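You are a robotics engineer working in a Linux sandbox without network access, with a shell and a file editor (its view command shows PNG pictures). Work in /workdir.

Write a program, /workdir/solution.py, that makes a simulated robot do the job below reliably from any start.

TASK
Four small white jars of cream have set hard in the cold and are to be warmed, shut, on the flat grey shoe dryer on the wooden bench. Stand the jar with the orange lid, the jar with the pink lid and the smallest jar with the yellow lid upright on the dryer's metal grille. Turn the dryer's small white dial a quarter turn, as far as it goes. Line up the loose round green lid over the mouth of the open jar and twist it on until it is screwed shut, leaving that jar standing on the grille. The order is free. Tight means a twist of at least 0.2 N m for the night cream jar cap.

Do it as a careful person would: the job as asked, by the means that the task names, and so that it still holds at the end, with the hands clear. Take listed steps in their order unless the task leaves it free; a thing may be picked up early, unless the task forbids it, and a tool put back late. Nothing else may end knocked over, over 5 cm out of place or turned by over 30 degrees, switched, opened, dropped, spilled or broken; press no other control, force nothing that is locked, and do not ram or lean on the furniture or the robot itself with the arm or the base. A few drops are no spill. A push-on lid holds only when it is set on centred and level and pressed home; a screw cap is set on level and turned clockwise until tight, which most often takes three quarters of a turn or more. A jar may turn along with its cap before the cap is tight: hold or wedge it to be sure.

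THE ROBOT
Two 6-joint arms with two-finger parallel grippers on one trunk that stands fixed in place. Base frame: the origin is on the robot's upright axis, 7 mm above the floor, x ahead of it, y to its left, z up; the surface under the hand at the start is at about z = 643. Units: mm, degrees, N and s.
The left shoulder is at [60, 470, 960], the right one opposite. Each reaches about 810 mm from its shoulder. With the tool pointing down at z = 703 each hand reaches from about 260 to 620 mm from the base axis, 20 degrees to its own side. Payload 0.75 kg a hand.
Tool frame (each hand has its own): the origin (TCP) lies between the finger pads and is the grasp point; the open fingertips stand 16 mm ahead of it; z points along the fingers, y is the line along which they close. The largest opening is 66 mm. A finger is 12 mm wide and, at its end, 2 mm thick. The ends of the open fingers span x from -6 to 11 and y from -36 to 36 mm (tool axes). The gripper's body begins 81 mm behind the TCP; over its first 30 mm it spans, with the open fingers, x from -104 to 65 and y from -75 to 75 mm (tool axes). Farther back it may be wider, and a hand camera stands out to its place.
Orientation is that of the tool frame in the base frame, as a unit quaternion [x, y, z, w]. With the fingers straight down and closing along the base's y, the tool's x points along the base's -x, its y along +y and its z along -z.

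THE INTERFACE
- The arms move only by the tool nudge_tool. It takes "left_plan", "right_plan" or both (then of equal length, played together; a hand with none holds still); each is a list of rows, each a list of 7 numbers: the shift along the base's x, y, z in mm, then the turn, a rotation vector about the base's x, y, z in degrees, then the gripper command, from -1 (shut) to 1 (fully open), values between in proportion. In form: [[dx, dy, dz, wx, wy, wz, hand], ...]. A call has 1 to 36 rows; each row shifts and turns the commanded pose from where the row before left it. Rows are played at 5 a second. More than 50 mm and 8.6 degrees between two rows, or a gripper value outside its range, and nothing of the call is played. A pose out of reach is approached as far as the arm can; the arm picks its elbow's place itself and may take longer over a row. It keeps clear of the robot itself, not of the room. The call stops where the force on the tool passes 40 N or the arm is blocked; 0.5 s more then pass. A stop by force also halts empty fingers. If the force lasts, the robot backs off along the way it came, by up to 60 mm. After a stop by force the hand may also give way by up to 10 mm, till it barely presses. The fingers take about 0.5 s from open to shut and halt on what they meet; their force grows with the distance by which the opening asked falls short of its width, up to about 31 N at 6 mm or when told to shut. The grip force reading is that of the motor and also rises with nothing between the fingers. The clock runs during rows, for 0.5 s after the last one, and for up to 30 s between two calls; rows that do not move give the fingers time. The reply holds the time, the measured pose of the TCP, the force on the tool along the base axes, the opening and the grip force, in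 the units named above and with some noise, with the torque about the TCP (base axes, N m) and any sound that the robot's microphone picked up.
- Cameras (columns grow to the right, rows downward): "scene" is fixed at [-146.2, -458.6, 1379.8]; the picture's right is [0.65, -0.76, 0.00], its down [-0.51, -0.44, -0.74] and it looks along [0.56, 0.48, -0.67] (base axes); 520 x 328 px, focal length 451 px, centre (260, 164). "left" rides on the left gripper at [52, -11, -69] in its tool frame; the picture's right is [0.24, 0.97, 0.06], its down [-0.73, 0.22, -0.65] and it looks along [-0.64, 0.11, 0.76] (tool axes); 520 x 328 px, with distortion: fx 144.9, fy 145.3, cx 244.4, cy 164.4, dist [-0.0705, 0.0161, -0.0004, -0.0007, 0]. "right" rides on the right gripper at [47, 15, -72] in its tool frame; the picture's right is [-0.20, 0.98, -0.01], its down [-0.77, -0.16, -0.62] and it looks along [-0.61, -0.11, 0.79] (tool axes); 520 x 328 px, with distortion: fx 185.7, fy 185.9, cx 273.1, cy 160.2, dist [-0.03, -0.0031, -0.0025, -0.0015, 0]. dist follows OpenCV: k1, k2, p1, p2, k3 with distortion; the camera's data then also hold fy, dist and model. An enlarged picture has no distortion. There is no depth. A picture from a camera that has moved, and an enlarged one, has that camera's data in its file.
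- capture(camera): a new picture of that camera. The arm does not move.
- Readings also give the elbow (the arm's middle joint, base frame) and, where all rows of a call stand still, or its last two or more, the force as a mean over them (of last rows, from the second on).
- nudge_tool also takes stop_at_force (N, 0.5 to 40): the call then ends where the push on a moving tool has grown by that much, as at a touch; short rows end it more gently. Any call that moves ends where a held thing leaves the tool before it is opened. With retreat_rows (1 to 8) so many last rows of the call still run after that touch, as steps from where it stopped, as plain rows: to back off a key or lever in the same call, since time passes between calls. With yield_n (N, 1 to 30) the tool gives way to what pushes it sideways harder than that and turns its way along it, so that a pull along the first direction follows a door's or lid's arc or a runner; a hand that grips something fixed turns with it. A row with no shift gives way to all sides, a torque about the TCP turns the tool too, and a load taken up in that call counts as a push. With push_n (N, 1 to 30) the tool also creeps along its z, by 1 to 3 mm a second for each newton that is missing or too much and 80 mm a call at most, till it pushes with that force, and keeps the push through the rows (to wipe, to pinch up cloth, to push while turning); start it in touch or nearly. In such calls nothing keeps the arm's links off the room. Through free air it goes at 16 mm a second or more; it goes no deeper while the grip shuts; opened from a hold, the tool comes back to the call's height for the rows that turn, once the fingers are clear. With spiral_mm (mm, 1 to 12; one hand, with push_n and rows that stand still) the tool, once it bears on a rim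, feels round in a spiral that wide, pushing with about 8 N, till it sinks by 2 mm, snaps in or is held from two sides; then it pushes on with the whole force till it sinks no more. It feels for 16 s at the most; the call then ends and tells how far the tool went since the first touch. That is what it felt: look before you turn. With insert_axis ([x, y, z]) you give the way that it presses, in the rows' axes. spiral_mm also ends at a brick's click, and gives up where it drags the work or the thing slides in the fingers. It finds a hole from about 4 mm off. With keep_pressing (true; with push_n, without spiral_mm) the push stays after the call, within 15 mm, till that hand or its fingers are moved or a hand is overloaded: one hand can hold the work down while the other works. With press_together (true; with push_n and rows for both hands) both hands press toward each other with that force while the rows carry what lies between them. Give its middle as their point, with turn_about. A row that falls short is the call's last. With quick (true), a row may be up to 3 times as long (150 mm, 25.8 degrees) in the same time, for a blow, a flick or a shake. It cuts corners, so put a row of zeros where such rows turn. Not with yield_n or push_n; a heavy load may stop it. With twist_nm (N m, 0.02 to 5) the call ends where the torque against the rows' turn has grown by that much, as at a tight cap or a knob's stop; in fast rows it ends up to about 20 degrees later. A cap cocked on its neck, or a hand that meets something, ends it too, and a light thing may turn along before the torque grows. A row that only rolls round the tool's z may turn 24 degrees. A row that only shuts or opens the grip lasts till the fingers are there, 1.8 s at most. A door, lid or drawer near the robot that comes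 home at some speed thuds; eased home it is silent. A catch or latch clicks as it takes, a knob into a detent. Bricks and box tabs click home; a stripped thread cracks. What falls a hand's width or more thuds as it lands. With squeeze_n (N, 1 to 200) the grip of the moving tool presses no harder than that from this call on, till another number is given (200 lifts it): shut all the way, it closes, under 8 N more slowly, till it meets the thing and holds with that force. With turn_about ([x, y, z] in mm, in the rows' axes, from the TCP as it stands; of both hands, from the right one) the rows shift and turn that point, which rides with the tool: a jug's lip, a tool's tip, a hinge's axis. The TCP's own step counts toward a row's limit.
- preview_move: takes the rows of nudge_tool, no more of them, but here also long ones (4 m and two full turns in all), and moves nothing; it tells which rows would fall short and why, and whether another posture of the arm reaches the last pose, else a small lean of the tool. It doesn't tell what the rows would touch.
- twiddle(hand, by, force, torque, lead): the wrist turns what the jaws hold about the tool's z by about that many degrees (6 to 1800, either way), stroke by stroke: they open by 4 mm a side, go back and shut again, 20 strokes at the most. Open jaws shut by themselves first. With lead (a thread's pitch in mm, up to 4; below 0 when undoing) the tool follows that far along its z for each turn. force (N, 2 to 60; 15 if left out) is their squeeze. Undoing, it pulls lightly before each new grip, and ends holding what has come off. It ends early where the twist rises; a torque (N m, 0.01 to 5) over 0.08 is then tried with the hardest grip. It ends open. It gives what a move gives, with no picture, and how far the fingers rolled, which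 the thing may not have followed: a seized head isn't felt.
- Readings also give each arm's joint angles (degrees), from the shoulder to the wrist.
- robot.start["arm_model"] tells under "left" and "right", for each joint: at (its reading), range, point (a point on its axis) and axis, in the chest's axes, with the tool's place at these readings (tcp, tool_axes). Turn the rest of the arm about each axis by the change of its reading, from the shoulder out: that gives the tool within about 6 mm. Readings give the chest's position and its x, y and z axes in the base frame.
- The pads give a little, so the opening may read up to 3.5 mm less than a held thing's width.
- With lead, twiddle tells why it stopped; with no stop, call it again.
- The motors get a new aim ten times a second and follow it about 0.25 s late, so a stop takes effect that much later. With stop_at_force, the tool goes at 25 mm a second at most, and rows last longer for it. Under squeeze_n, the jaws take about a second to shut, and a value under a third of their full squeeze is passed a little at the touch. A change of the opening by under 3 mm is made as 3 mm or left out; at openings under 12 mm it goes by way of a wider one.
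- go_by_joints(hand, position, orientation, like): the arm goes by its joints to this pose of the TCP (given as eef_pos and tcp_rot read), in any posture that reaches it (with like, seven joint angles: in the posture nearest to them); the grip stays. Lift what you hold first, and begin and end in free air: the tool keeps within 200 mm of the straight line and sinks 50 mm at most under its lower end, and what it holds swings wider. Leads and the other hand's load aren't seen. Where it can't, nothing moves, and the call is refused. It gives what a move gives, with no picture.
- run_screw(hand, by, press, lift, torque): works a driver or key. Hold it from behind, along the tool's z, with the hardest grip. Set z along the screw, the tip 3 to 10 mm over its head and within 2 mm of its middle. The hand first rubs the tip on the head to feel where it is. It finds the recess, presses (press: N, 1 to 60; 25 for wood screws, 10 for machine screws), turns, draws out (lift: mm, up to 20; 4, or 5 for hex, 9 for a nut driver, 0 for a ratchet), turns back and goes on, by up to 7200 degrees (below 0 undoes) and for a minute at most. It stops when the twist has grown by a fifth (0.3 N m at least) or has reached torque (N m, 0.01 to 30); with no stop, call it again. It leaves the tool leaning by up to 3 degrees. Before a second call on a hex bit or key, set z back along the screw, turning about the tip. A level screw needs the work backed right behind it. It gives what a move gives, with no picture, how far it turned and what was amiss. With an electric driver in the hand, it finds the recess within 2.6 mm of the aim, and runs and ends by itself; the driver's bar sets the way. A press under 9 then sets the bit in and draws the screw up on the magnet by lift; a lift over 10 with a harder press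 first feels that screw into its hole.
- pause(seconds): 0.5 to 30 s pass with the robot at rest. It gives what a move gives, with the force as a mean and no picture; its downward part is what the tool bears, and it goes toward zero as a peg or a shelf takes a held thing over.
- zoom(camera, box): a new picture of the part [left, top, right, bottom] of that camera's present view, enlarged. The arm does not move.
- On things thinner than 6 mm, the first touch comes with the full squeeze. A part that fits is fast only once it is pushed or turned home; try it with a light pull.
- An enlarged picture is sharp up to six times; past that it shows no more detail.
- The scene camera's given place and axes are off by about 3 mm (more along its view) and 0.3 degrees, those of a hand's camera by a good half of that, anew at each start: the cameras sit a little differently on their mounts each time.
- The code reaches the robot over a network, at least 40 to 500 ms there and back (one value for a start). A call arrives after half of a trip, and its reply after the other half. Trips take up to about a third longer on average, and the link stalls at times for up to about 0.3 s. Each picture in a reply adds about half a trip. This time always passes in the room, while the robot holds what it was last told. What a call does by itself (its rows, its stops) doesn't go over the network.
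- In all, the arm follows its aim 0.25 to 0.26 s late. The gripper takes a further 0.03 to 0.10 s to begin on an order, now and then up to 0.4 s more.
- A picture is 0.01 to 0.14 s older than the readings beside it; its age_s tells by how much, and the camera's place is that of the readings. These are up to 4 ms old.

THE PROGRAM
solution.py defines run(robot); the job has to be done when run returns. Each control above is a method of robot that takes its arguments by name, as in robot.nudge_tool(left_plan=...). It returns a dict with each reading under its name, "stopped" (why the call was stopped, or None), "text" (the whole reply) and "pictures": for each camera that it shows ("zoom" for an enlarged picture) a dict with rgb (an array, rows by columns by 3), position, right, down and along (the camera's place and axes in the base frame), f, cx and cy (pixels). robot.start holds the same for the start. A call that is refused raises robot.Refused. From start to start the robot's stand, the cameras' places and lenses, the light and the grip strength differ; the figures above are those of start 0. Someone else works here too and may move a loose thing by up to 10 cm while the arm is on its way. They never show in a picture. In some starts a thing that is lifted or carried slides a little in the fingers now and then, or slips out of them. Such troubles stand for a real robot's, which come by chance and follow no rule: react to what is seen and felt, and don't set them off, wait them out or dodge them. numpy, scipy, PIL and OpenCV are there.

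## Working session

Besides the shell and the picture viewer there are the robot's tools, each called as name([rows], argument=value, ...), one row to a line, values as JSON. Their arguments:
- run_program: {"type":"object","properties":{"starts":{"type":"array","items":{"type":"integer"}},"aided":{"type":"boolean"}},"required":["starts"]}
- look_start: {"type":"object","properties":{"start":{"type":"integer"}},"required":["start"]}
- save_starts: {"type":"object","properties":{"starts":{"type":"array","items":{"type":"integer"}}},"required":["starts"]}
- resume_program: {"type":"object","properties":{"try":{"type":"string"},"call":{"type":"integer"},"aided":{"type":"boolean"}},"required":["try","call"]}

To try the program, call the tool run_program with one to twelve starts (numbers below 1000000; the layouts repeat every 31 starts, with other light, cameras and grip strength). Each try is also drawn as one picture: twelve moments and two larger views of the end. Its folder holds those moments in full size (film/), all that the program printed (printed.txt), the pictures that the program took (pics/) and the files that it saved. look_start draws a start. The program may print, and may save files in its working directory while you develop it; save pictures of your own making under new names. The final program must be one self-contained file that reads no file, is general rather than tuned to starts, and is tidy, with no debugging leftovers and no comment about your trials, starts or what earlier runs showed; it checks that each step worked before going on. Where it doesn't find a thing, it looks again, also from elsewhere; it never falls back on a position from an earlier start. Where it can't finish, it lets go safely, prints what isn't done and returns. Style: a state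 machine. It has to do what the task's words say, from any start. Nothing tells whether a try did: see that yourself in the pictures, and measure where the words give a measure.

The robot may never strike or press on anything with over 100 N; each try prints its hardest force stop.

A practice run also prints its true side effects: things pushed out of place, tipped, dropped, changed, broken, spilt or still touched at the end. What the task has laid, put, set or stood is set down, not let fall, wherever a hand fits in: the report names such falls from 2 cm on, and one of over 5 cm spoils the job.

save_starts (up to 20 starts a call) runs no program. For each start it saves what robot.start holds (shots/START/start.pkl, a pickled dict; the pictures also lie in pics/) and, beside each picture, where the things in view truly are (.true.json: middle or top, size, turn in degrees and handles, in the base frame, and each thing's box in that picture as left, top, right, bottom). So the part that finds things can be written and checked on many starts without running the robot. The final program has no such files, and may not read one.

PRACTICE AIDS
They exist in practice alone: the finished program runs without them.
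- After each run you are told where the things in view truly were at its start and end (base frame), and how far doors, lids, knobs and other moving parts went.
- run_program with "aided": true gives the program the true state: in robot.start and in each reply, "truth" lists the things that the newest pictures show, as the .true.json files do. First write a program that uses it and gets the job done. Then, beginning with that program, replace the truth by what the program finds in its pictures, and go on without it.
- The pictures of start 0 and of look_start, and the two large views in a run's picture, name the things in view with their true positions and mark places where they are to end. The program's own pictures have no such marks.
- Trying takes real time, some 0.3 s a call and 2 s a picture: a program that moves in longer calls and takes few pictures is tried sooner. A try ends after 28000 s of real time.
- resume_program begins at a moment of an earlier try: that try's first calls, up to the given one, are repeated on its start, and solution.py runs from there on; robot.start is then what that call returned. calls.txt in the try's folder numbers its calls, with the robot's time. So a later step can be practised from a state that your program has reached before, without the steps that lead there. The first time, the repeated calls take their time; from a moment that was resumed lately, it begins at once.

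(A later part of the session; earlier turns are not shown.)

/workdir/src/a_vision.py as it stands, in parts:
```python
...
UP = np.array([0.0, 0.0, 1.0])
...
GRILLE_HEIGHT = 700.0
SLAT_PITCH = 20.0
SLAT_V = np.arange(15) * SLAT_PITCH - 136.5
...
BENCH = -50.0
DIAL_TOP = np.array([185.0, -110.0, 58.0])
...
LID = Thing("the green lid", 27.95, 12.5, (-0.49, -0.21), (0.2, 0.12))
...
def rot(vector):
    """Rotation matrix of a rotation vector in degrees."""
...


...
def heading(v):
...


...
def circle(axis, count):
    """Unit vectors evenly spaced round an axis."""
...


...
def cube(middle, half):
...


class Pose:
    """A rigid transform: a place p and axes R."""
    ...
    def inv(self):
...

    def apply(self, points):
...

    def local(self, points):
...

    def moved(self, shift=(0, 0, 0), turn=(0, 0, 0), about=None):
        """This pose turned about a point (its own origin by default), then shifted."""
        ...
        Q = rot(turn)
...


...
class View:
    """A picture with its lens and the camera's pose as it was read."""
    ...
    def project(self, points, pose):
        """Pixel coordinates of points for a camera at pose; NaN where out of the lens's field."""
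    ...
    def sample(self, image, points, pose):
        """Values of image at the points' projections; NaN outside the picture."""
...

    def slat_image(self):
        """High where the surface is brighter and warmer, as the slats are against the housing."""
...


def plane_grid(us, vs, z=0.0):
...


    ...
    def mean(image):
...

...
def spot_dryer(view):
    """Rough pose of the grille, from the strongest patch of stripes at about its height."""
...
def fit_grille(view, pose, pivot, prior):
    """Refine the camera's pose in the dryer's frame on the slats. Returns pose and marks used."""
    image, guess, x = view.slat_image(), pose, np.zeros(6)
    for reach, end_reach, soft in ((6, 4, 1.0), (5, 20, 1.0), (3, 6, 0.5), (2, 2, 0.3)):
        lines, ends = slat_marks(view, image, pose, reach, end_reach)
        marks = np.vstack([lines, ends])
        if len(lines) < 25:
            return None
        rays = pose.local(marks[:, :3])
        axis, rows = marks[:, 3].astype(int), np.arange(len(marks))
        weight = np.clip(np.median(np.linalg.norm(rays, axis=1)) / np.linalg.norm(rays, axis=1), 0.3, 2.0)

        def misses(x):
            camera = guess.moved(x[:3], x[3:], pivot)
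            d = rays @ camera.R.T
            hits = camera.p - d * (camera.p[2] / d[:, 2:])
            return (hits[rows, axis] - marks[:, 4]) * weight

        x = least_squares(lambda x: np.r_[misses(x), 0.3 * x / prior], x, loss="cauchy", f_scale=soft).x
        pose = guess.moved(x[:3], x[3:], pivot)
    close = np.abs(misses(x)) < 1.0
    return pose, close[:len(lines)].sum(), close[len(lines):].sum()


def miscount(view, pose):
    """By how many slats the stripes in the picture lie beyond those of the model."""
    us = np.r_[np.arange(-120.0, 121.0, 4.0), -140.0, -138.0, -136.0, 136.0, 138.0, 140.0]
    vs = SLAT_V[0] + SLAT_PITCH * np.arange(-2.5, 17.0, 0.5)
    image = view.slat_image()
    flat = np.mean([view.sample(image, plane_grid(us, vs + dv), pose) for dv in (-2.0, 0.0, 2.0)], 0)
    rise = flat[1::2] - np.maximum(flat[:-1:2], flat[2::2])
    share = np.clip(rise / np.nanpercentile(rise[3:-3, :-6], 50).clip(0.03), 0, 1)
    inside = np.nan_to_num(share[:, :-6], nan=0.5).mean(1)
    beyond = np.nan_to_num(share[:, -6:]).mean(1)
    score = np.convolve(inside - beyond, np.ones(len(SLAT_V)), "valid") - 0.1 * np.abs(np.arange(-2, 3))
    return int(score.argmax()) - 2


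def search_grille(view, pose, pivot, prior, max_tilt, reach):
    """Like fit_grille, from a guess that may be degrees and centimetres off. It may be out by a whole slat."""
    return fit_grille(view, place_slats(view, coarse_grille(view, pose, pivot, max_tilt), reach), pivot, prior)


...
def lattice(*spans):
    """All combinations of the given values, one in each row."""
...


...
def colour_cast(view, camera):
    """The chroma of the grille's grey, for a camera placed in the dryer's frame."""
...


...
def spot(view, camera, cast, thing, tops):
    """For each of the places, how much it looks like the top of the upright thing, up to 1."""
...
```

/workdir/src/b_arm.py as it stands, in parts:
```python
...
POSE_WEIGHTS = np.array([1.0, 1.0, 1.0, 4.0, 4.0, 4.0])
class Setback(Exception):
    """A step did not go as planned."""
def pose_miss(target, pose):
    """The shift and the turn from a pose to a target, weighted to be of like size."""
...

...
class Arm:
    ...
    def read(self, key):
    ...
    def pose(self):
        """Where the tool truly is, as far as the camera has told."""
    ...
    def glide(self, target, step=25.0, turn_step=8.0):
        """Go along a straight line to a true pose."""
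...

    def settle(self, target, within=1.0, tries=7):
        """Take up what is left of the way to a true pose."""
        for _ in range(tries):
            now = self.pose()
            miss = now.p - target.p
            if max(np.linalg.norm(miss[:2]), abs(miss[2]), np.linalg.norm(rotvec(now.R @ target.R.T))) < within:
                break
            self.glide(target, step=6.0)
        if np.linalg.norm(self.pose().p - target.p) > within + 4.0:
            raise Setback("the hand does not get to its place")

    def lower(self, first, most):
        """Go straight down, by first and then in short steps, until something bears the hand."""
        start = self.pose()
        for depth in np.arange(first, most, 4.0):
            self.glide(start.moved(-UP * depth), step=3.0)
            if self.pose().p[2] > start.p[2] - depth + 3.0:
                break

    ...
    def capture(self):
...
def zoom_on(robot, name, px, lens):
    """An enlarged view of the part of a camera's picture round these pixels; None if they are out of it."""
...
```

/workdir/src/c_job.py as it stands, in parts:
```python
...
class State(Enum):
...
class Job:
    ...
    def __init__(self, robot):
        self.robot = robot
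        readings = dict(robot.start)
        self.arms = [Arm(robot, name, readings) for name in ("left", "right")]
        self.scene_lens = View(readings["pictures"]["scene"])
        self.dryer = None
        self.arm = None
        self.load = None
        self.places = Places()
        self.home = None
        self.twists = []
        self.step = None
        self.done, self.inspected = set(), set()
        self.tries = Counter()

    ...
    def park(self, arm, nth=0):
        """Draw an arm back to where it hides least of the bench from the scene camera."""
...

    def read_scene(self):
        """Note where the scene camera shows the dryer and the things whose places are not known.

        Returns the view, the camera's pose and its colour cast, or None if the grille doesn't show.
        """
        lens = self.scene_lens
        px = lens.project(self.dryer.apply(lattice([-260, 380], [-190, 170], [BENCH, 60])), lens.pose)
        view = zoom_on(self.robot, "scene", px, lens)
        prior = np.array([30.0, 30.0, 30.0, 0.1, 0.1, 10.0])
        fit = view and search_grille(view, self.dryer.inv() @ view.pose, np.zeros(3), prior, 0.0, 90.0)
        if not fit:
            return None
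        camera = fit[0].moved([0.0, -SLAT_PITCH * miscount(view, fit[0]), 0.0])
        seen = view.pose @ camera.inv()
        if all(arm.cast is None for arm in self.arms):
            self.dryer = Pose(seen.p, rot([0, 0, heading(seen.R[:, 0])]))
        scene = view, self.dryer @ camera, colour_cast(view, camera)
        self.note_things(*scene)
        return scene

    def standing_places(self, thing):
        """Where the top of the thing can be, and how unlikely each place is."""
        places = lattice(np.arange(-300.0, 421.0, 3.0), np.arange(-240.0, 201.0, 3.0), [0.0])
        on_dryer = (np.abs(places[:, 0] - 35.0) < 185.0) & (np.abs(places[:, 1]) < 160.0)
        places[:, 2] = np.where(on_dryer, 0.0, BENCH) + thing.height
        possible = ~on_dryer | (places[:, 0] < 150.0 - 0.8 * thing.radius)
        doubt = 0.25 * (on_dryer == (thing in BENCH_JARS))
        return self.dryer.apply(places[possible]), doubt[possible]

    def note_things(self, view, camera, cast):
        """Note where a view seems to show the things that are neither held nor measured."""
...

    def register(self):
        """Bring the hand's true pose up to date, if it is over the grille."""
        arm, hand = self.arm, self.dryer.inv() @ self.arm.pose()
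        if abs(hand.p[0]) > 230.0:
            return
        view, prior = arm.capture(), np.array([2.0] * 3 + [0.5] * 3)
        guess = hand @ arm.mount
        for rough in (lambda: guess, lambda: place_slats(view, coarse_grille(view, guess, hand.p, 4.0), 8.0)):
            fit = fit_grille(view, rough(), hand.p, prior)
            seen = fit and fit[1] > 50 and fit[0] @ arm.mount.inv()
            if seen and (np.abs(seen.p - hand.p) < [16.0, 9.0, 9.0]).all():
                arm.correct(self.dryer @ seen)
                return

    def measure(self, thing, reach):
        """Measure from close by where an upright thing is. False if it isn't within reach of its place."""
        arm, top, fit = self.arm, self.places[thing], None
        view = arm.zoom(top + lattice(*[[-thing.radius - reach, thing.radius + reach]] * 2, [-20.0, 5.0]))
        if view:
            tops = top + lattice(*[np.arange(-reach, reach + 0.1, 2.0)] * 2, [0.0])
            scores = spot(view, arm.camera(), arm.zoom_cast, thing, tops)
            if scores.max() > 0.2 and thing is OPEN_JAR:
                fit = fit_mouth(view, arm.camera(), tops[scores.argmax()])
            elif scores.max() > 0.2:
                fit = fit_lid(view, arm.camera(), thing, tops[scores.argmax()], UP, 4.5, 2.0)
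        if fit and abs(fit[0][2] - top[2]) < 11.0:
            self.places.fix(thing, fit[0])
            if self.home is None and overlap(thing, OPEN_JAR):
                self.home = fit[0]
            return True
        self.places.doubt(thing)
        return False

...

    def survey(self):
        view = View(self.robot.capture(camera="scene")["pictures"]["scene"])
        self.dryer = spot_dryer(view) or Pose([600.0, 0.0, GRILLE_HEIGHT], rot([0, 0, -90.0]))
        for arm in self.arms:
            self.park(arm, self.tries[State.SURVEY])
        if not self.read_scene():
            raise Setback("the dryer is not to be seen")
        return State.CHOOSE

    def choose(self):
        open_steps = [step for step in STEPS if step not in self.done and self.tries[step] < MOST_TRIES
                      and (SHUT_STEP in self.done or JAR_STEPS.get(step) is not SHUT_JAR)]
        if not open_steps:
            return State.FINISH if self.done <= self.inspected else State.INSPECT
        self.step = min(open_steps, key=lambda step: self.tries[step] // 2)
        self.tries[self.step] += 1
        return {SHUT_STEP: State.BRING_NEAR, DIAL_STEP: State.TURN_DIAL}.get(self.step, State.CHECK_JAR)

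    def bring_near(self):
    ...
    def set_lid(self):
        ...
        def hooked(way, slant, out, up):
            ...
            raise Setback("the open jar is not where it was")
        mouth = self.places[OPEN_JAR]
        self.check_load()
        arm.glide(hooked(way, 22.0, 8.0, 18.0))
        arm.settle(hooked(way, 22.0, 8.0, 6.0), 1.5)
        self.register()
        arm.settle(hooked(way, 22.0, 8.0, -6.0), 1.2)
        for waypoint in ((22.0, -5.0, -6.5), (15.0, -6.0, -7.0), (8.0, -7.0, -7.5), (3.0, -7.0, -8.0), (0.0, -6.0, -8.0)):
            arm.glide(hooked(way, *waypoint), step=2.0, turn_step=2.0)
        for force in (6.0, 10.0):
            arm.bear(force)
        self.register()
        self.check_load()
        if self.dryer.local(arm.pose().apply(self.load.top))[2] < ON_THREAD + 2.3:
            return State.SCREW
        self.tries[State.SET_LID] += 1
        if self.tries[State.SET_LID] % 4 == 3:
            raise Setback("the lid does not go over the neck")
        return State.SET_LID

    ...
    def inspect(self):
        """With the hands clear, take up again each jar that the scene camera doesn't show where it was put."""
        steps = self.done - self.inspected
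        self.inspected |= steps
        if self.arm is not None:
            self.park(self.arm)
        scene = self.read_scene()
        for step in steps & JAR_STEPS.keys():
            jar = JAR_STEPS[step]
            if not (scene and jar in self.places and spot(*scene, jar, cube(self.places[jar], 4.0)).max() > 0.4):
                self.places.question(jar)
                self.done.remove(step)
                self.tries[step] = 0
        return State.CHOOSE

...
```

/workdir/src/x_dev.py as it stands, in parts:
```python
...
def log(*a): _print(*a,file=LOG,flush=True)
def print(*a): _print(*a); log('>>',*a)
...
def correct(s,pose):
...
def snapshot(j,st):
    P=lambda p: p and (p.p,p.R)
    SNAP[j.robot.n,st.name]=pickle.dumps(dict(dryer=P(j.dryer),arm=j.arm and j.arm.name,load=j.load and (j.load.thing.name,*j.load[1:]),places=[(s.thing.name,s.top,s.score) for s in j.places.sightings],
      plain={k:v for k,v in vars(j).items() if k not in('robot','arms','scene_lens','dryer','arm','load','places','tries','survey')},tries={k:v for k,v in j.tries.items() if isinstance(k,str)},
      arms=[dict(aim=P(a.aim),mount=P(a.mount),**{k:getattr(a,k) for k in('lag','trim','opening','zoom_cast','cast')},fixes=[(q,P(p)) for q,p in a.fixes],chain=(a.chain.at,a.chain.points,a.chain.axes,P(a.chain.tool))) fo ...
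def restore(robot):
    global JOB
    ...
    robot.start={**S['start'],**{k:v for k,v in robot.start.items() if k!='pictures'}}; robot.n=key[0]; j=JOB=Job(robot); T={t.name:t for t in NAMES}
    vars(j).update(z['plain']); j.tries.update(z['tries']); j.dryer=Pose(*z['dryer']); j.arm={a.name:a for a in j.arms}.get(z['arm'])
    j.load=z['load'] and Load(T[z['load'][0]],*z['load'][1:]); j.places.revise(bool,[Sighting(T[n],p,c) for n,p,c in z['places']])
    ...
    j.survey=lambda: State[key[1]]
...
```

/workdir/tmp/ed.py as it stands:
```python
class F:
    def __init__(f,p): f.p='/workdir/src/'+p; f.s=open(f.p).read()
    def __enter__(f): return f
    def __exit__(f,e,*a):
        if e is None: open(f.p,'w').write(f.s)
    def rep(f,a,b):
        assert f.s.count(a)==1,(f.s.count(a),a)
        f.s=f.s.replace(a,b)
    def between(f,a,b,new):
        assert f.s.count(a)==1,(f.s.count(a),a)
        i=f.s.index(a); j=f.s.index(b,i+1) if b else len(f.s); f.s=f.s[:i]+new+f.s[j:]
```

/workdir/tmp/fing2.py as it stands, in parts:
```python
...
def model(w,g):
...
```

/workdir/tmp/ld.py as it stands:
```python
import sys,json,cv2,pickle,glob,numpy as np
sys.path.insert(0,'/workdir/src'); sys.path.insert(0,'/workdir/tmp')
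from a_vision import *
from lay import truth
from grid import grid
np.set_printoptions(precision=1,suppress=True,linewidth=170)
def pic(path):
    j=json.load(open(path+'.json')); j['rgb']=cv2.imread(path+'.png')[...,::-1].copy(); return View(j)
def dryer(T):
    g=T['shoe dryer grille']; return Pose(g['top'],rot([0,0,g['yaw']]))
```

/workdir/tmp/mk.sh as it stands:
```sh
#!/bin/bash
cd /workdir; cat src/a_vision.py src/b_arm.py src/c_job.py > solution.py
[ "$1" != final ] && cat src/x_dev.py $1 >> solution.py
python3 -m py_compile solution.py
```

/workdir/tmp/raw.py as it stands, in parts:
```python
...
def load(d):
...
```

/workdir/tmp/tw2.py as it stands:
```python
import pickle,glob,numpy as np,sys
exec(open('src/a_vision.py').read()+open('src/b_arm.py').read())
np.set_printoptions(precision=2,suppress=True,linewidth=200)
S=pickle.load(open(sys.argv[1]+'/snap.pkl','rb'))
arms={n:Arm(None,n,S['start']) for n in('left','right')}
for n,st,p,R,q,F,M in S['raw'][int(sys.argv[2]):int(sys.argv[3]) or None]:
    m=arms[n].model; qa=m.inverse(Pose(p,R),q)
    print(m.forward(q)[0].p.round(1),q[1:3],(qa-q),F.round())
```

View /workdir/tmp/g.png

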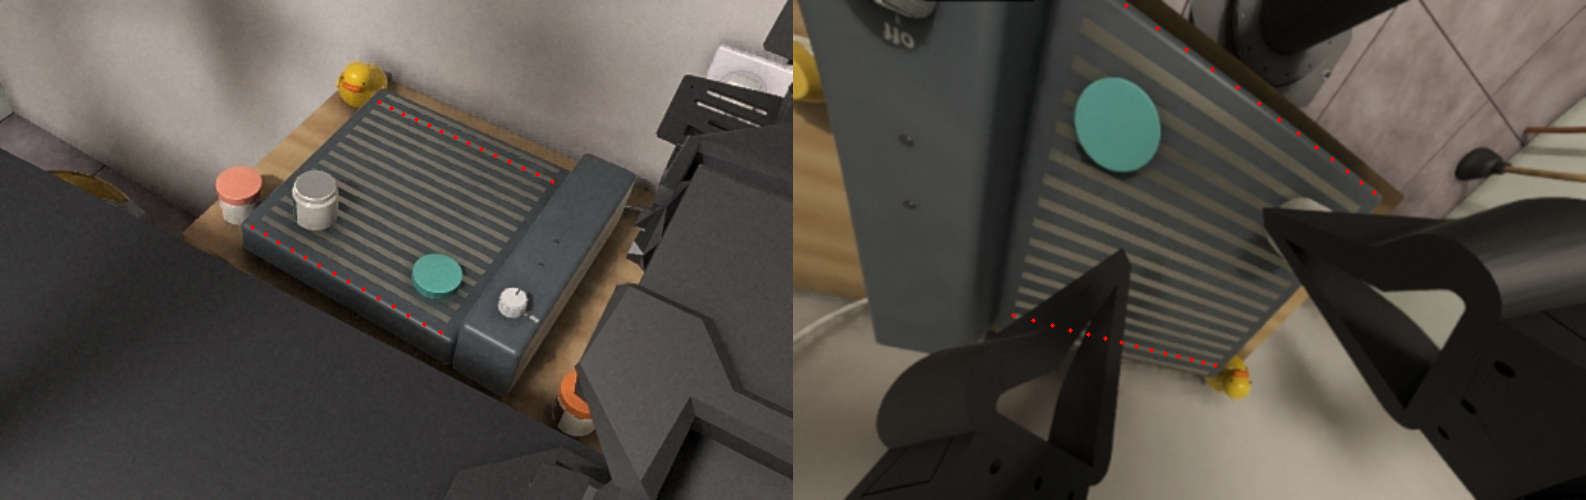

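```bash
cd /workdir; cat > tmp/t11.py <<'E'
from ld import *
np.set_printoptions(precision=2,suppress=True,linewidth=200)
import os
if not os.path.exists('tmp/scenes.pkl'):
  out=[]
  for f in sorted(glob.glob('runs/02[2-9]_*/data.pkl')+glob.glob('runs/03*/data.pkl')):
    es=pickle.load(open(f,'rb'))
    for e in es:
        if e['tag']!='note' or np.linalg.norm(e['pic']['position'])<600: continue
        v=View(e['pic']); T=e['truth']; t=dryer(T).local(np.array(T['night cream jar cap']['centre'])+UP*6.25)
        s=[spot(v,v.pose.moved([0,20*k,0]),e['more'][0],LID,cube(t,2.)).max() for k in range(-2,3)]; k=int(np.argmax(s))-2
        if max(s)<.6: continue
        e['pic']['position']=e['pic']['position']+[0,20*k,0]; out.append((f[5:17],k,e['pic']))
  pickle.dump(out,open('tmp/scenes.pkl','wb'))
out=pickle.load(open('tmp/scenes.pkl','rb'))
def old(view,pose,image):
    us = np.r_[np.arange(-120.0, 121.0, 4.0), -140.0, -138.0, -136.0, 136.0, 138.0, 140.0]
    vs = SLAT_V[0] + SLAT_PITCH * np.arange(-2.5, 17.0, 0.5)
    flat = np.mean([view.sample(image, plane_grid(us, vs + dv), pose) for dv in (-2.0, 0.0, 2.0)], 0)
    rise = flat[1::2] - np.maximum(flat[:-1:2], flat[2::2])
    share = np.clip(rise / np.nanpercentile(rise[3:-3, :-6], 50).clip(0.03), 0, 1)
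    inside = np.nan_to_num(share[:, :-6], nan=0.5).mean(1)
    beyond = np.nan_to_num(share[:, -6:]).mean(1)
    return np.convolve(inside - beyond, np.ones(len(SLAT_V)), "valid"),inside,beyond
def dial(view,pose):
    tops=DIAL_TOP+np.outer(np.arange(-2,3),[0,SLAT_PITCH,0])
    light=view.log.mean(2)
    disc=np.nan_to_num(view.sample(light,tops[:,None]+9*circle(UP,12),pose))
    return np.percentile(disc,30,axis=1)
print(len(out))
R=[]
for n,k,p in out:
    v=View(p); s,i,b=old(v,v.pose,v.slat_image()); w=old(v,v.pose,cv2.GaussianBlur(v.log[...,0]-v.log[...,2],(0,0),1.))[0]; d=dial(v,v.pose)
    m=lambda s:s[2]-np.delete(s,2).max()
    R.append([m(s),m(w),m(d),m(s+w),m(s+w+d)])
    if min(R[-1])<.3: print(n,k,np.array(R[-1]),i[[1,2,16,17]],b[[1,2,16,17]])
print(np.sort(R,0)[:5].T)
E
cd tmp; cp t11.py t11_.py; cd ..; python3 tmp/t11.py; rm tmp/t11_.py
```

```text
71
027_start1/d 0 [-0.    0.04  0.25  0.04  0.29] [0.21 0.96 0.05 0.  ] [0.16 0.01 0.   0.  ]
027_start3/d 0 [0.07 0.05 0.05 0.12 0.19] [0.   0.9  0.07 0.41] [0.   0.17 0.   0.31]
027_start3/d 0 [ 0.11  0.07 -0.93  0.18 -0.75] [0.   1.   0.11 0.2 ] [0.  0.5 0.  0. ]
027_start3/d -2 [-0.27  0.15 -0.71 -0.02 -0.73] [0.   1.   0.06 0.3 ] [0.   0.5  0.   0.04]
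027_start3/d 0 [ 0.05 -0.06  0.83 -0.01  0.86] [0.   0.98 0.04 0.42] [0.01 0.16 0.   0.31]
027_start3/d 0 [ 0.    0.   -0.    0.    0.07] [0.   0.97 0.   0.64] [0.   0.16 0.   0.31]
027_start3/d 0 [-0.01  0.    0.   -0.01  0.06] [0.   0.97 0.   0.65] [0.   0.18 0.01 0.3 ]
027_start3/d 0 [0.05 0.02 0.83 0.07 0.93] [0.   0.92 0.05 0.4 ] [0.   0.15 0.   0.32]
027_start3/d 0 [ 0.13  0.2  -1.07  0.33 -0.72] [0.   1.   0.08 0.13] [0.05 0.37 0.   0.19]
027_start3/d 0 [-0.01  0.26 -0.68  0.29 -0.39] [0.   1.   0.09 0.25] [0.   0.5  0.06 0.  ]
027_start3/d 0 [ 0.    0.   -0.    0.    0.06] [0.   0.97 0.   0.63] [0.   0.17 0.   0.31]
027_start3/d 0 [-0.01  0.    0.05 -0.01  0.09] [0.   0.99 0.   0.59] [0.   0.17 0.01 0.12]
027_start3/d 0 [ 0.01 -0.01  0.84  0.    0.91] [0.   0.9  0.01 0.44] [0.   0.16 0.   0.35]
027_start3/d -2 [-0.58  0.06 -0.81 -0.46 -1.27] [0.03 1.   0.14 0.32] [0.1 0.5 0.5 0. ]
027_start3/d 0 [-0.01  0.    0.01 -0.01  0.05] [0.   0.99 0.   0.45] [0.01 0.18 0.01 0.33]
027_start3/d -2 [-0.44  0.12 -0.91 -0.27 -1.18] [0.   1.   0.13 0.35] [0.  0.5 0.3 0.1]
027_start3/d 0 [-0.04  0.    0.01 -0.04  0.05] [0.   0.94 0.02 0.61] [0.   0.18 0.06 0.12]
027_start3/d 0 [0.   0.   0.01 0.   0.09] [0.   0.97 0.   0.62] [0.   0.18 0.   0.17]
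027_start3/d 0 [ 0.   -0.    0.03 -0.    0.08] [0.   0.99 0.   0.59] [0.   0.16 0.   0.11]
027_start3/d 0 [-0.    0.    0.04 -0.    0.1 ] [0.   0.99 0.   0.59] [0.   0.17 0.   0.12]
027_start3/d 0 [ 0.   -0.    0.83 -0.    0.87] [0.   0.9  0.   0.43] [0.   0.17 0.   0.35]
027_start3/d -2 [-0.57  0.17 -0.91 -0.28 -1.19] [0.   1.   0.16 0.33] [0.   0.5  0.43 0.1 ]
027_start3/d 0 [0.   0.   0.82 0.   0.88] [0.   0.99 0.   0.45] [0.   0.15 0.   0.33]
027_start3/d 0 [ 0.18  0.11 -0.9   0.29 -0.62] [0.   1.   0.2  0.26] [0.   0.5  0.   0.07]
027_start3/d 0 [-0.01  0.   -0.   -0.01  0.05] [0.   0.94 0.02 0.62] [0.   0.19 0.03 0.12]
027_start36/ 0 [0.16 0.   0.86 0.16 1.22] [0.31 0.96 0.25 0.02] [0.22 0.09 0.   0.  ]
027_start36/ 0 [0.21 0.   0.84 0.21 1.24] [0.45 1.   0.35 0.01] [0.31 0.1  0.   0.5 ]
027_start36/ 0 [0.14 0.   0.84 0.14 1.17] [0.34 0.93 0.24 0.01] [0.24 0.08 0.   0.09]
027_start36/ 0 [0.15 0.   0.84 0.15 1.19] [0.31 0.9  0.24 0.  ] [0.22 0.07 0.   0.07]
027_start36/ 0 [0.1  0.   0.84 0.1  1.14] [0.43 1.   0.25 0.  ] [0.28 0.09 0.   0.15]
027_start36/ 0 [0.16 0.   0.85 0.16 1.19] [0.32 0.92 0.25 0.  ] [0.23 0.07 0.   0.09]
027_start36/ 0 [0.08 0.   0.84 0.08 1.1 ] [0.44 1.   0.26 0.  ] [0.25 0.12 0.   0.13]
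027_start36/ 0 [0.05 0.   0.84 0.05 1.08] [0.35 0.93 0.18 0.  ] [0.22 0.09 0.   0.05]
027_start36/ 0 [0.12 0.   0.85 0.12 1.17] [0.34 0.95 0.25 0.  ] [0.21 0.1  0.   0.03]
027_start36/ 0 [0.14 0.   0.84 0.14 1.18] [0.29 0.79 0.23 0.  ] [0.2  0.08 0.   0.07]
027_start36/ 0 [0.15 0.   0.84 0.15 1.19] [0.3  0.81 0.24 0.  ] [0.22 0.1  0.   0.09]
027_start36/ 0 [0.16 0.   0.84 0.16 1.18] [0.29 0.8  0.24 0.01] [0.21 0.08 0.   0.1 ]
027_start36/ 0 [0.16 0.   0.84 0.16 1.2 ] [0.3  0.81 0.24 0.01] [0.22 0.08 0.   0.1 ]
028_start1/d 0 [0.   0.02 0.25 0.02 0.27] [0.21 0.95 0.05 0.  ] [0.16 0.   0.   0.  ]
028_start10/ 0 [0.61 0.   0.89 0.61 1.57] [0.   0.85 0.61 0.  ] [0. 0. 0. 0.]
028_start36/ 0 [0.16 0.   0.86 0.16 1.22] [0.3  0.96 0.23 0.03] [0.22 0.08 0.   0.  ]
029_start35/ 0 [0.04 0.   0.86 0.04 0.91] [0.12 0.93 0.   0.59] [0.16 0.01 0.   0.27]
029_start38/ 0 [0.85 0.11 0.36 0.96 1.39] [0.   0.89 0.86 0.01] [0.   0.04 0.01 0.19]
029_start39/ 0 [0.73 0.   0.93 0.73 1.67] [0.   0.75 0.73 0.  ] [0. 0. 0. 0.]
029_start42/ 0 [1.   0.38 0.05 1.38 1.5 ] [0.   0.91 1.   0.01] [0.   0.   0.   0.46]
029_start45/ 0 [0.3  0.15 0.01 0.45 1.08] [0.11 0.94 0.11 0.37] [0.3  0.   0.   0.07]
029_start45/ 0 [ 0.2   0.08 -0.    0.28  0.9 ] [0.08 0.81 0.05 0.39] [0.24 0.   0.01 0.07]
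029_start47/ 0 [ 0.98  0.41 -0.16  1.39  1.31] [0.   0.96 1.   0.  ] [0.   0.   0.02 0.5 ]
029_start48/ 0 [ 0.68  0.78 -0.02  1.46  1.57] [0.01 0.82 1.   0.  ] [0.   0.14 0.   0.  ]
034_start13/ 0 [0.38 0.   0.77 0.38 1.16] [0.12 0.87 0.42 0.02] [0.08 0.   0.   0.03]
034_start18/ 0 [ 0.12  0.   -0.15  0.12  0.62] [0.   1.   0.12 0.04] [0.   0.   0.   0.06]
034_start18/ 0 [0.14 0.   0.03 0.14 0.2 ] [0.   0.89 0.14 0.06] [0.   0.   0.   0.08]
034_start21/ -1 [-0.07  0.02  0.71 -0.04  0.67] [0.34 0.97 0.01 0.47] [0.27 0.01 0.   0.31]
034_start21/ -1 [-0.08 -0.02  0.63 -0.09  0.53] [0.3  0.89 0.   0.46] [0.22 0.01 0.   0.31]
034_start21/ -1 [-0.06  0.06  0.6   0.01  0.6 ] [0.31 0.9  0.   0.46] [0.25 0.05 0.   0.28]
034_start47/ 0 [ 1.    0.41 -0.07  1.41  1.4 ] [0.   0.94 1.   0.  ] [0.  0.  0.  0.5]
034_start47/ 0 [ 0.97  0.52 -0.19  1.49  1.37] [0.   0.88 0.99 0.  ] [0.   0.03 0.02 0.5 ]
034_start48/ 0 [ 0.74  0.75 -0.01  1.49  1.6 ] [0.01 0.83 1.   0.  ] [0.   0.09 0.   0.  ]
034_start48/ 0 [0.49 0.49 0.11 0.98 1.21] [0.  0.5 1.  0. ] [0. 0. 0. 0.]
[[-0.58 -0.57 -0.44 -0.27 -0.08]
 [-0.06 -0.02 -0.01 -0.   -0.  ]
 [-1.07 -0.93 -0.91 -0.91 -0.9 ]
 [-0.46 -0.28 -0.27 -0.09 -0.04]
 [-1.27 -1.19 -1.18 -0.75 -0.73]]
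```

```bash
cd /workdir; cat > tmp/t11.py <<'E'
from ld import *
np.set_printoptions(precision=2,suppress=True,linewidth=200)
out=pickle.load(open('tmp/scenes.pkl','rb'))
def new(view,pose,a=1.):
    us, image = np.arange(-120.0, 121.0, 4.0), view.slat_image()
    vs = SLAT_V[0] + SLAT_PITCH * np.arange(-2, len(SLAT_V) + 2)
    row, gap, inner = (cv2.blur(view.sample(image, plane_grid(us, vs - np.sign(vs) * back), pose), (5, 1)) for back in (0,10,20))
    usual = np.nanmedian((inner - gap)[3:-3]).clip(0.03)
    alike = np.minimum((row - gap) / usual, 1.5 - a*np.abs(row - inner) / usual).clip(0, 1)
    alike=np.nan_to_num(alike, nan=0.5).mean(1)
    return np.convolve(alike, np.ones(len(SLAT_V)), "valid"),alike
for a in (1,):
  R=[]
  for n,k,p in out:
    v=View(p); s,i=new(v,v.pose,a)
    m=s[2]-np.delete(s,2).max()
    R.append(m)
    if m<.3: print(n,k,'%.2f'%m,i[[0,1,2,3,15,16,17,18]])
  print(np.sort(R)[:15],np.median(R))
E
python3 tmp/t11.py
```

```text
027_start20/ 0 -0.44 [0.   0.33 0.73 0.41 0.99 1.   1.   0.59]
027_start3/d 0 0.18 [0.11 0.   0.97 0.64 0.14 0.18 0.06 0.13]
027_start3/d -2 0.19 [0.13 0.   0.98 0.64 0.14 0.19 0.1  0.06]
027_start3/d 0 0.18 [0.1  0.   0.98 0.63 0.18 0.18 0.19 0.05]
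027_start3/d 0 0.15 [0.13 0.   0.95 0.65 0.16 0.15 0.06 0.06]
027_start3/d -2 0.14 [0.16 0.   0.8  0.55 0.2  0.14 0.13 0.06]
027_start3/d -2 0.18 [0.17 0.   0.81 0.57 0.26 0.18 0.13 0.08]
027_start3/d -2 0.20 [0.16 0.   0.78 0.56 0.21 0.2  0.16 0.09]
027_start3/d 0 0.19 [0.17 0.   0.85 0.59 0.18 0.19 0.04 0.11]
027_start36/ 0 0.20 [0.01 0.32 0.79 0.56 0.95 0.93 0.59 0.  ]
027_start36/ 0 0.28 [0.   0.33 0.78 0.69 0.96 0.97 0.5  0.  ]
027_start36/ 0 0.29 [0.   0.33 0.8  0.7  0.96 0.98 0.51 0.  ]
028_start10/ 0 -0.09 [0.   0.31 0.69 0.42 0.97 0.97 0.78 0.18]
028_start36/ 0 0.21 [0.02 0.32 0.79 0.56 0.95 0.93 0.58 0.  ]
029_start33/ 0 -0.33 [0.08 0.38 0.67 0.38 1.   1.   1.   0.07]
029_start35/ 0 0.27 [0.07 0.13 0.78 0.5  0.89 0.88 0.51 0.02]
029_start38/ 0 -0.24 [0.   0.4  0.76 0.52 1.   1.   1.   0.52]
029_start39/ 0 -0.28 [0.   0.4  0.72 0.48 1.   1.   1.   0.14]
029_start40/ 0 -0.21 [0.   0.53 0.7  0.41 1.   1.   0.91 0.14]
029_start42/ 0 -0.12 [0.   0.59 0.69 0.59 1.   1.   0.81 0.23]
029_start43/ 0 -0.28 [0.   0.93 0.71 0.41 1.   1.   1.   0.13]
029_start46/ 0 -0.39 [0.   0.79 0.61 0.45 1.   1.   1.   0.1 ]
029_start47/ 0 -0.29 [0.   0.45 0.71 0.58 1.   1.   1.   0.5 ]
029_start48/ 0 -0.23 [0.   1.   0.61 0.6  0.96 1.   0.85 0.13]
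029_start50/ 0 -0.28 [0.   0.29 0.71 0.49 0.97 1.   0.99 0.49]
034_start13/ 0 -0.17 [0.29 0.27 0.73 0.42 0.99 1.   0.89 0.  ]
034_start18/ 0 0.16 [0.14 0.   0.86 0.52 0.94 0.89 0.7  0.  ]
034_start18/ 0 0.17 [0.1  0.   0.87 0.65 0.77 0.93 0.69 0.  ]
034_start22/ 0 -0.25 [0.   0.54 0.75 0.43 1.   1.   1.   0.09]
034_start22/ 0 -0.49 [0.   0.45 0.51 0.37 1.   1.   1.   0.07]
034_start23/ 0 -0.15 [0.   0.46 0.72 0.38 1.   1.   0.86 0.25]
034_start23/ 0 -0.25 [0.   0.45 0.64 0.63 0.99 1.   0.89 0.23]
034_start47/ 0 -0.27 [0.   0.42 0.72 0.58 1.   1.   1.   0.46]
034_start47/ 0 -0.27 [0.   0.38 0.73 0.44 1.   1.   1.   0.44]
034_start48/ 0 -0.23 [0.   0.99 0.63 0.61 0.97 1.   0.86 0.14]
034_start48/ 0 -0.40 [0.   0.65 0.44 0.37 1.   1.   0.85 0.11]
034_start6/d 0 -0.25 [0.   0.46 0.66 0.42 0.99 0.99 0.91 0.4 ]
034_start6/d 0 -0.26 [0.   0.4  0.7  0.62 0.91 1.   0.96 0.47]
[-0.49 -0.44 -0.4  -0.39 -0.33 -0.29 -0.28 -0.28 -0.28 -0.27 -0.27 -0.26 -0.25 -0.25 -0.25] 0.2749010920524597
```

```bash
cd /workdir; cat > tmp/t12.py <<'E'
from ld import *
out=pickle.load(open('tmp/scenes.pkl','rb')); ims=[]; seen=set()
for n,k,p in out[::-1]:
    if n[9:11] in seen: continue
    seen.add(n[9:11]); v=View(p)
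    im=np.nan_to_num(v.sample(v.plain,plane_grid(np.arange(-170,250,2.),np.arange(200,-200,-2.)),v.pose))
    im=(im[...,::-1]*255).astype(np.uint8).copy(); cv2.putText(im,n[9:11],(2,12),0,.45,(0,0,255)); im[[20,180],:8]=(0,0,255); ims.append(im)
ims=ims[:21]; ims+=[ims[0]*0]*(-len(ims)%7)
cv2.imwrite('tmp/g.png',np.vstack([np.hstack(ims[i:i+7]) for i in range(0,len(ims),7)]))
E
python3 tmp/t12.py
```

```text
(no output)
```

View /workdir/tmp/g.png

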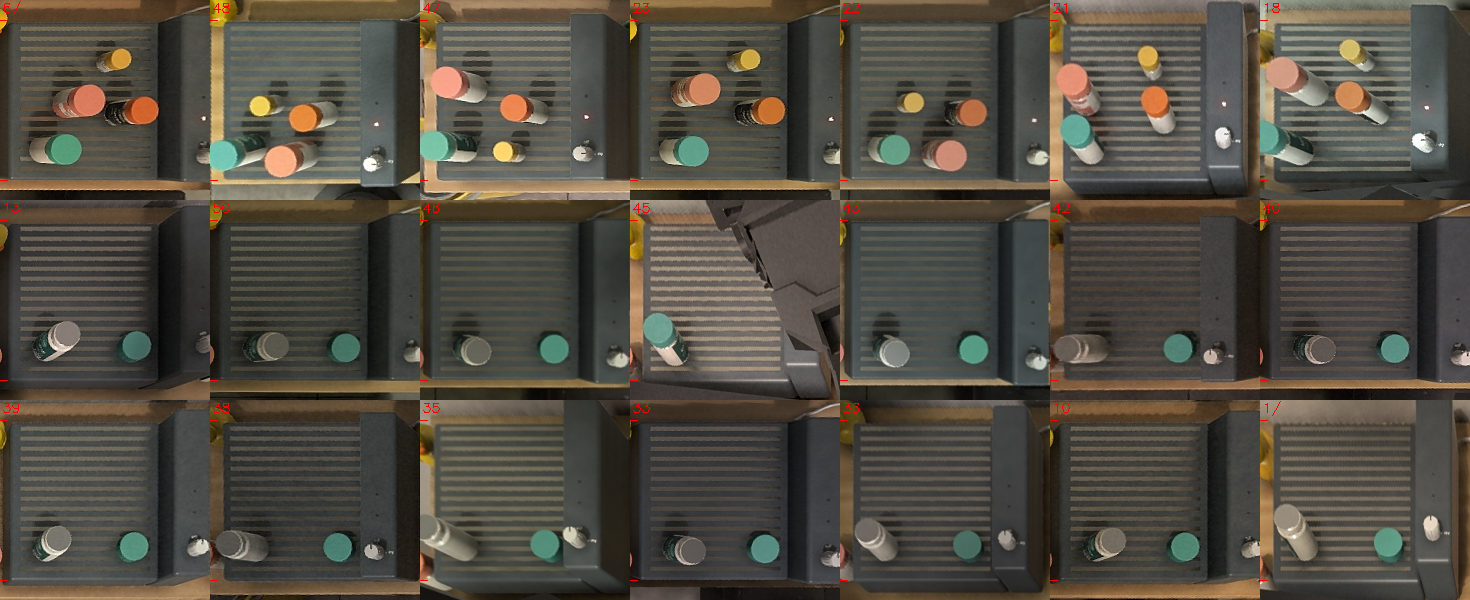

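```bash
cd /workdir; cat > tmp/t11.py <<'E'
from ld import *
np.set_printoptions(precision=2,suppress=True,linewidth=200)
out=pickle.load(open('tmp/scenes.pkl','rb'))
def new(view,pose,offs,tol,wb,wo):
    us, image = np.r_[np.arange(-120.0, 121.0, 4.0),-140,-138,-136,136,138,140], view.slat_image()
    vs = SLAT_V[0] + SLAT_PITCH * np.arange(-2, len(SLAT_V) + 2)
    at=lambda out: np.mean([view.sample(image, plane_grid(us+du, vs + np.sign(vs) * out), pose) for du in(-1.5,0,1.5)],0)
    usual = np.nanmedian((at(0) - at(-10))[3:-3]).clip(0.03)
    diff=np.max([np.abs(at(o)-at(o-20)) for o in offs],0)
    alike = np.minimum((at(0) - at(-10)) / usual, tol - diff / usual).clip(0, 1)
    both=((at(0)-np.maximum(at(-10),at(10)))/usual).clip(0,1)
    s=np.nan_to_num(alike[:,:-6], nan=0.5).mean(1)+wo*np.nan_to_num(both[:,:-6], nan=0.5).mean(1)-wb*np.nan_to_num(both[:,-6:]).mean(1)
    return np.convolve(s, np.ones(len(SLAT_V)), "valid"),s
V=[(n,View(p)) for n,k,p in out]
for offs in ((0,),(4,),(-3,3),(0,6)):
 for tol in (1.5,2.5):
  for wb,wo in((0,0),(1,0),(1,1),(2,1)):
    R=[]
    for n,v in V:
        s,i=new(v,v.pose,offs,tol,wb,wo); R.append(s[2]-np.delete(s,2).max())
    R=np.array(R); m=np.array(['027_start3/' in n for n,v in V])
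    print(offs,tol,wb,wo,np.sort(R[~m])[:5],np.sort(R[m])[:3],'%.2f'%np.median(R))
E
python3 tmp/t11.py
```

```text
(0,) 1.5 0 0 [-0.54 -0.51 -0.4  -0.36 -0.36] [0.03 0.06 0.06] 0.27
(0,) 1.5 1 0 [-0.58 -0.55 -0.53 -0.48 -0.41] [-0.5  -0.34 -0.27] 0.33
(0,) 1.5 1 1 [-0.    0.14  0.28  0.29  0.31] [-0.32 -0.17 -0.15] 0.68
(0,) 1.5 2 1 [-0.04 -0.04  0.07  0.14  0.24] [-0.96 -0.6  -0.45] 0.80
(0,) 2.5 0 0 [-0.5  -0.42 -0.23 -0.22 -0.21] [0.01 0.02 0.05] 0.01
(0,) 2.5 1 0 [-0.52 -0.5  -0.47 -0.46 -0.27] [-0.53 -0.36 -0.27] -0.00
(0,) 2.5 1 1 [-0.    0.09  0.3   0.37  0.41] [-0.35 -0.18 -0.06] 0.67
(0,) 2.5 2 1 [-0.02 -0.    0.05  0.09  0.37] [-0.99 -0.61 -0.38] 0.74
(4,) 1.5 0 0 [-0.44 -0.24 -0.21 -0.18 -0.07] [0.05 0.05 0.06] 0.52
(4,) 1.5 1 0 [-0.48 -0.22 -0.21 -0.02  0.09] [-0.46 -0.26 -0.22] 0.59
(4,) 1.5 1 1 [0.07 0.46 0.49 0.54 0.54] [-0.29 -0.09 -0.02] 0.82
(4,) 1.5 2 1 [0.03 0.42 0.54 0.59 0.66] [-0.93 -0.52 -0.33] 0.91
(4,) 2.5 0 0 [-0.48 -0.42 -0.22 -0.22 -0.21] [0.03 0.03 0.05] 0.07
(4,) 2.5 1 0 [-0.48 -0.46 -0.46 -0.41 -0.26] [-0.33 -0.18 -0.17] 0.07
(4,) 2.5 1 1 [0.02 0.09 0.36 0.42 0.42] [-0.15 -0.06 -0.  ] 0.68
(4,) 2.5 2 1 [0.02 0.04 0.05 0.14 0.38] [-0.79 -0.43 -0.35] 0.74
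(-3, 3) 1.5 0 0 [-0.51 -0.38 -0.38 -0.34 -0.3 ] [0.03 0.04 0.04] 0.43
(-3, 3) 1.5 1 0 [-0.56 -0.42 -0.42 -0.33 -0.3 ] [-0.53 -0.32 -0.25] 0.49
(-3, 3) 1.5 1 1 [-0.    0.26  0.38  0.45  0.49] [-0.36 -0.15 -0.14] 0.72
(-3, 3) 1.5 2 1 [-0.05  0.17  0.22  0.3   0.38] [-1.   -0.58 -0.43] 0.82
(-3, 3) 2.5 0 0 [-0.5  -0.42 -0.23 -0.22 -0.21] [0.03 0.04 0.05] 0.04
(-3, 3) 2.5 1 0 [-0.5  -0.5  -0.46 -0.45 -0.27] [-0.46 -0.27 -0.27] -0.01
(-3, 3) 2.5 1 1 [0.   0.09 0.32 0.38 0.41] [-0.29 -0.15 -0.09] 0.67
(-3, 3) 2.5 2 1 [-0.    0.    0.05  0.11  0.37] [-0.93 -0.53 -0.45] 0.72
(0, 6) 1.5 0 0 [0.07 0.25 0.27 0.38 0.44] [0.02 0.03 0.03] 0.60
(0, 6) 1.5 1 0 [0.03 0.25 0.27 0.33 0.4 ] [-0.51 -0.41 -0.35] 0.62
(0, 6) 1.5 1 1 [0.49 0.54 0.54 0.58 0.62] [-0.33 -0.14 -0.08] 0.84
(0, 6) 1.5 2 1 [0.54 0.72 0.72 0.76 0.77] [-0.97 -0.57 -0.37] 0.93
(0, 6) 2.5 0 0 [-0.42 -0.28 -0.24 -0.18 -0.15] [0.03 0.03 0.05] 0.14
(0, 6) 2.5 1 0 [-0.46 -0.28 -0.27 -0.27 -0.24] [-0.41 -0.21 -0.19] 0.15
(0, 6) 2.5 1 1 [0.09 0.22 0.4  0.49 0.54] [-0.23 -0.07 -0.04] 0.72
(0, 6) 2.5 2 1 [0.05 0.22 0.22 0.32 0.37] [-0.87 -0.47 -0.37] 0.82
```

```bash
cd /workdir; sed -i 's/^for offs in .*/for offs in ((0,6),(0,7),(0,8),(7,)):/; s/^ for tol in .*/ for tol in (1.2,1.5):/; s/^  for wb,wo in.*/  for wb,wo in((0,1),(.3,1)):/' tmp/t11.py; python3 tmp/t11.py; python3 - <<'E'
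import pickle
S=pickle.load(open('/workdir/runs/034_start48/snap.pkl','rb'))
print([i for i,(a,b) in enumerate(zip(S['raw'],S['raw'][1:])) if b[1]=='RECOVER'])
E
```

```text
(0, 6) 1.2 0 1 [0.15 0.21 0.25 0.38 0.39] [0.08 0.1  0.1 ] 0.62
(0, 6) 1.2 0.3 1 [0.22 0.27 0.31 0.45 0.47] [0.03 0.06 0.08] 0.68
(0, 6) 1.5 0 1 [0.25 0.32 0.35 0.39 0.4 ] [0.08 0.1  0.1 ] 0.63
(0, 6) 1.5 0.3 1 [0.32 0.38 0.41 0.46 0.48] [0.03 0.07 0.08] 0.70
(0, 7) 1.2 0 1 [0.05 0.09 0.14 0.29 0.29] [0.08 0.09 0.1 ] 0.56
(0, 7) 1.2 0.3 1 [0.12 0.15 0.2  0.36 0.37] [0.02 0.06 0.08] 0.62
(0, 7) 1.5 0 1 [0.23 0.29 0.33 0.38 0.4 ] [0.08 0.09 0.1 ] 0.69
(0, 7) 1.5 0.3 1 [0.3  0.36 0.39 0.46 0.48] [0.03 0.06 0.08] 0.70
(0, 8) 1.2 0 1 [-0.12 -0.09 -0.03  0.13  0.17] [0.08 0.09 0.1 ] 0.43
(0, 8) 1.2 0.3 1 [-0.04 -0.02  0.02  0.18  0.24] [0.02 0.06 0.08] 0.44
(0, 8) 1.5 0 1 [0.14 0.19 0.24 0.34 0.35] [0.08 0.09 0.1 ] 0.63
(0, 8) 1.5 0.3 1 [0.21 0.26 0.3  0.41 0.44] [0.03 0.06 0.08] 0.69
(7,) 1.2 0 1 [0.05 0.09 0.14 0.2  0.21] [0.09 0.09 0.1 ] 0.55
(7,) 1.2 0.3 1 [0.12 0.15 0.2  0.29 0.3 ] [0.03 0.06 0.09] 0.61
(7,) 1.5 0 1 [0.23 0.29 0.33 0.38 0.4 ] [0.1  0.1  0.11] 0.69
(7,) 1.5 0.3 1 [0.3  0.36 0.39 0.45 0.48] [0.03 0.07 0.1 ] 0.70
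[184, 185]
```

```bash
cd /workdir; python3 tmp/tw2.py runs/034_start48 172 187
```

```text
[ 508.4 -157.3  785.8] [50.27 63.39] [ 0.19 -2.27 -0.61 -0.17 -0.03 -0.03] [ 4.  5. -6.]
[456.  -93.2 783.8] [50.08 64.18] [ 0.1  -2.14 -0.87 -0.2   0.33  0.02] [20. 19. -7.]
[455.9 -92.5 767. ] [52.27 63.34] [-0.19 -0.36 -0.06 -0.33 -0.77  0.13] [-19. -16.   3.]
[457.7 -93.5 763.7] [52.24 64.11] [-0.19 -0.4  -0.02 -0.3  -0.45  0.38] [7. 8. 2.]
[461.9 -98.  739.8] [54.42 64.83] [ 0.01  0.21 -0.08 -0.18 -0.39  0.33] [4. 4. 5.]
[458.2 -98.7 733. ] [55.04 65.04] [ 0.15  0.21 -0.35 -0.22 -0.19  0.63] [3. 2. 5.]
[457.2 -99.2 727.2] [55.59 65.17] [ 0.08  0.4  -1.4  -0.14  0.03  0.22] [-12. -12.   6.]
[459.5 -97.2 727.1] [56.21 63.91] [ 0.07 -0.02 -0.74 -0.2  -0.27  0.18] [-18. -16.   5.]
[459.2 -97.8 725.8] [56.16 64.29] [ 0.04 -2.25 -0.02 -0.11 -0.37  0.37] [18. 15. -7.]
[459.2 -97.8 725.7] [56.24 64.13] [ 0.06 -2.71  0.4  -0.17 -0.52  0.52] [15. 14. -9.]
[457.6 -99.5 727.6] [55.49 65.29] [ 0.   -2.42 -0.32  0.07 -0.18 -0.04] [19. 17. -8.]
[456.8 -99.1 727.9] [55.29 65.65] [-0.02 -0.09 -1.84 -0.1   0.58 -0.04] [-9. -8.  0.]
[460.3 -95.6 734.1] [55.32 64.21] [-0.08  0.36 -1.5  -0.29  0.17  0.23] [-17. -15.   4.]
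[460.5 -95.4 734.3] [55.27 64.29] [-0.04  0.42 -1.57 -0.41  0.31  0.33] [-16. -15.   4.]
[460.  -96.5 772.6] [51.31 64.09] [-0.07 -2.42 -0.54 -0.23  0.13  0.22] [ 5.  6. -9.]
```

```bash
cd /workdir/tmp; cat > e1.py <<'E'
from ed import F
with F('a_vision.py') as f:
    f.between('def miscount(view, pose):','def search_grille','''def miscount(view, pose):
    """By how many slats the stripes in the picture lie beyond those of the model.

    A slat stands out from the gaps beside it, and looks like the next one toward the middle.
    """
    image = view.slat_image()
    us, vs = np.arange(-120.0, 121.0, 4.0), SLAT_V[0] + SLAT_PITCH * np.arange(-2, len(SLAT_V) + 2)
    at = {out: np.mean([view.sample(image, plane_grid(us + du, vs + np.sign(vs) * out), pose) for du in (-1.5, 0, 1.5)], 0)
          for out in (-20, -14, -10, 0, 6, 10)}
    usual = np.nanmedian((at[0] - at[-10])[3:-3]).clip(0.03)
    inner, outer = (at[0] - at[-10]) / usual, (at[0] - at[10]) / usual
    alike = 1.5 - np.maximum(np.abs(at[0] - at[-20]), np.abs(at[6] - at[-14])) / usual
    rows = sum(np.nan_to_num(np.minimum(inner, test).clip(0, 1), nan=0.5).mean(1) for test in (outer, alike))
    return int(np.convolve(rows, np.ones(len(SLAT_V)), "valid").argmax()) - 2


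''')
    f.rep('(5, 20, 1.0), (3, 6, 0.5)','(5, np.clip(prior[0], 4, 20), 1.0), (3, 4, 0.5)')
with F('b_arm.py') as f:
    f.between('    def settle(self','    def lower(','''    def settle(self, target, within=1.0, tries=9):
        """Take up what is left of the way to a true pose, asking a little less with each try."""
        for k in range(tries + 1):
            if k:
                self.glide(target, step=6.0)
            miss = pose_miss(target, self.pose()) / POSE_WEIGHTS
            if max(math.hypot(*miss[:2]), 0.7 * abs(miss[2]), math.hypot(*miss[3:])) < within + 4.0 * (k / tries) ** 2:
                return
        raise Setback("the hand does not get to its place")

''')
with F('c_job.py') as f:
    f.between('    def read_scene(self):','    def standing_places','''    def scene_view(self):
        lens = self.scene_lens
        px = lens.project(self.dryer.apply(lattice([-260, 380], [-190, 170], [BENCH, 60])), lens.pose)
        return zoom_on(self.robot, "scene", px, lens) or View(self.robot.capture(camera="scene")["pictures"]["scene"])

    def read_scene(self):
        """Note where the scene camera shows the things. Returns its view, its pose and its colour cast."""
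        view = self.scene_view()
        scene = view, self.scene_error @ view.pose, self.scene_cast
        self.note_things(*scene)
        return scene

''')
    f.rep('        self.dryer = None\n','        self.dryer = self.scene_error = self.scene_cast = None\n')
    f.between('    def survey(self):','    def choose','''    def survey(self):
        """Find the dryer with the scene camera: roughly, and then exactly with the arms out of the way."""
        view = View(self.robot.capture(camera="scene")["pictures"]["scene"])
        self.dryer = spot_dryer(view) or Pose([600.0, 0.0, GRILLE_HEIGHT], rot([0, 0, -90.0]))
        for arm in self.arms:
            self.park(arm, self.tries[State.SURVEY])
        view, prior = self.scene_view(), np.array([30.0, 30.0, 30.0, 0.1, 0.1, 10.0])
        fit = search_grille(view, self.dryer.inv() @ view.pose, np.zeros(3), prior, 0.0, 90.0)
        if not fit:
            raise Setback("the dryer is not to be seen")
        camera = fit[0].moved([0.0, -SLAT_PITCH * miscount(view, fit[0]), 0.0])
        seen = view.pose @ camera.inv()
        self.dryer = Pose(seen.p, rot([0, 0, heading(seen.R[:, 0])]))
        self.scene_error, self.scene_cast = self.dryer @ camera @ view.pose.inv(), colour_cast(view, camera)
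        self.read_scene()
        return State.CHOOSE

''')
    f.rep('if not (scene and jar in self.places and spot(*scene, jar, cube(self.places[jar], 4.0)).max() > 0.4):','if jar not in self.places or spot(*scene, jar, cube(self.places[jar], 4.0)).max() < 0.4:')
    f.between('    def register(self):','    def measure','''    def register(self):
        """Bring the hand's true pose up to date, if it is over the grille."""
        arm, hand = self.arm, self.dryer.inv() @ self.arm.pose()
        fit = abs(hand.p[0]) < 230.0 and fit_grille(arm.capture(), hand @ arm.mount, hand.p, np.repeat([2.0, 0.5], 3))
        if fit and fit[1] > 50:
            seen = fit[0] @ arm.mount.inv()
            u, v, z = seen.p - hand.p
            false_ends = abs(u) > 4.0
            if max(abs(v), abs(z)) < 8.0:
                arm.correct(self.dryer @ seen.moved([-u * false_ends, 0.0, 0.0]))

''')
    f.rep('''            arm.glide(hooked(way, *waypoint), step=2.0, turn_step=2.0)
''','''            arm.glide(hooked(way, *waypoint), step=2.0, turn_step=2.0)
            if arm.read("force")[2] > 13.0:
                break
''')
with F('x_dev.py') as f:
    f.rep("'tries','survey')","'tries','survey','scene_error')")
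    f.rep("dict(dryer=P(j.dryer),","dict(dryer=P(j.dryer),se=P(j.scene_error),")
    f.rep("j.dryer=Pose(*z['dryer']);","j.dryer=Pose(*z['dryer']); j.scene_error=Pose(*z.get('se',(np.zeros(3),np.eye(3))));")
E
python3 e1.py; cd ..; bash tmp/mk.sh
```

```text
(no output)
```

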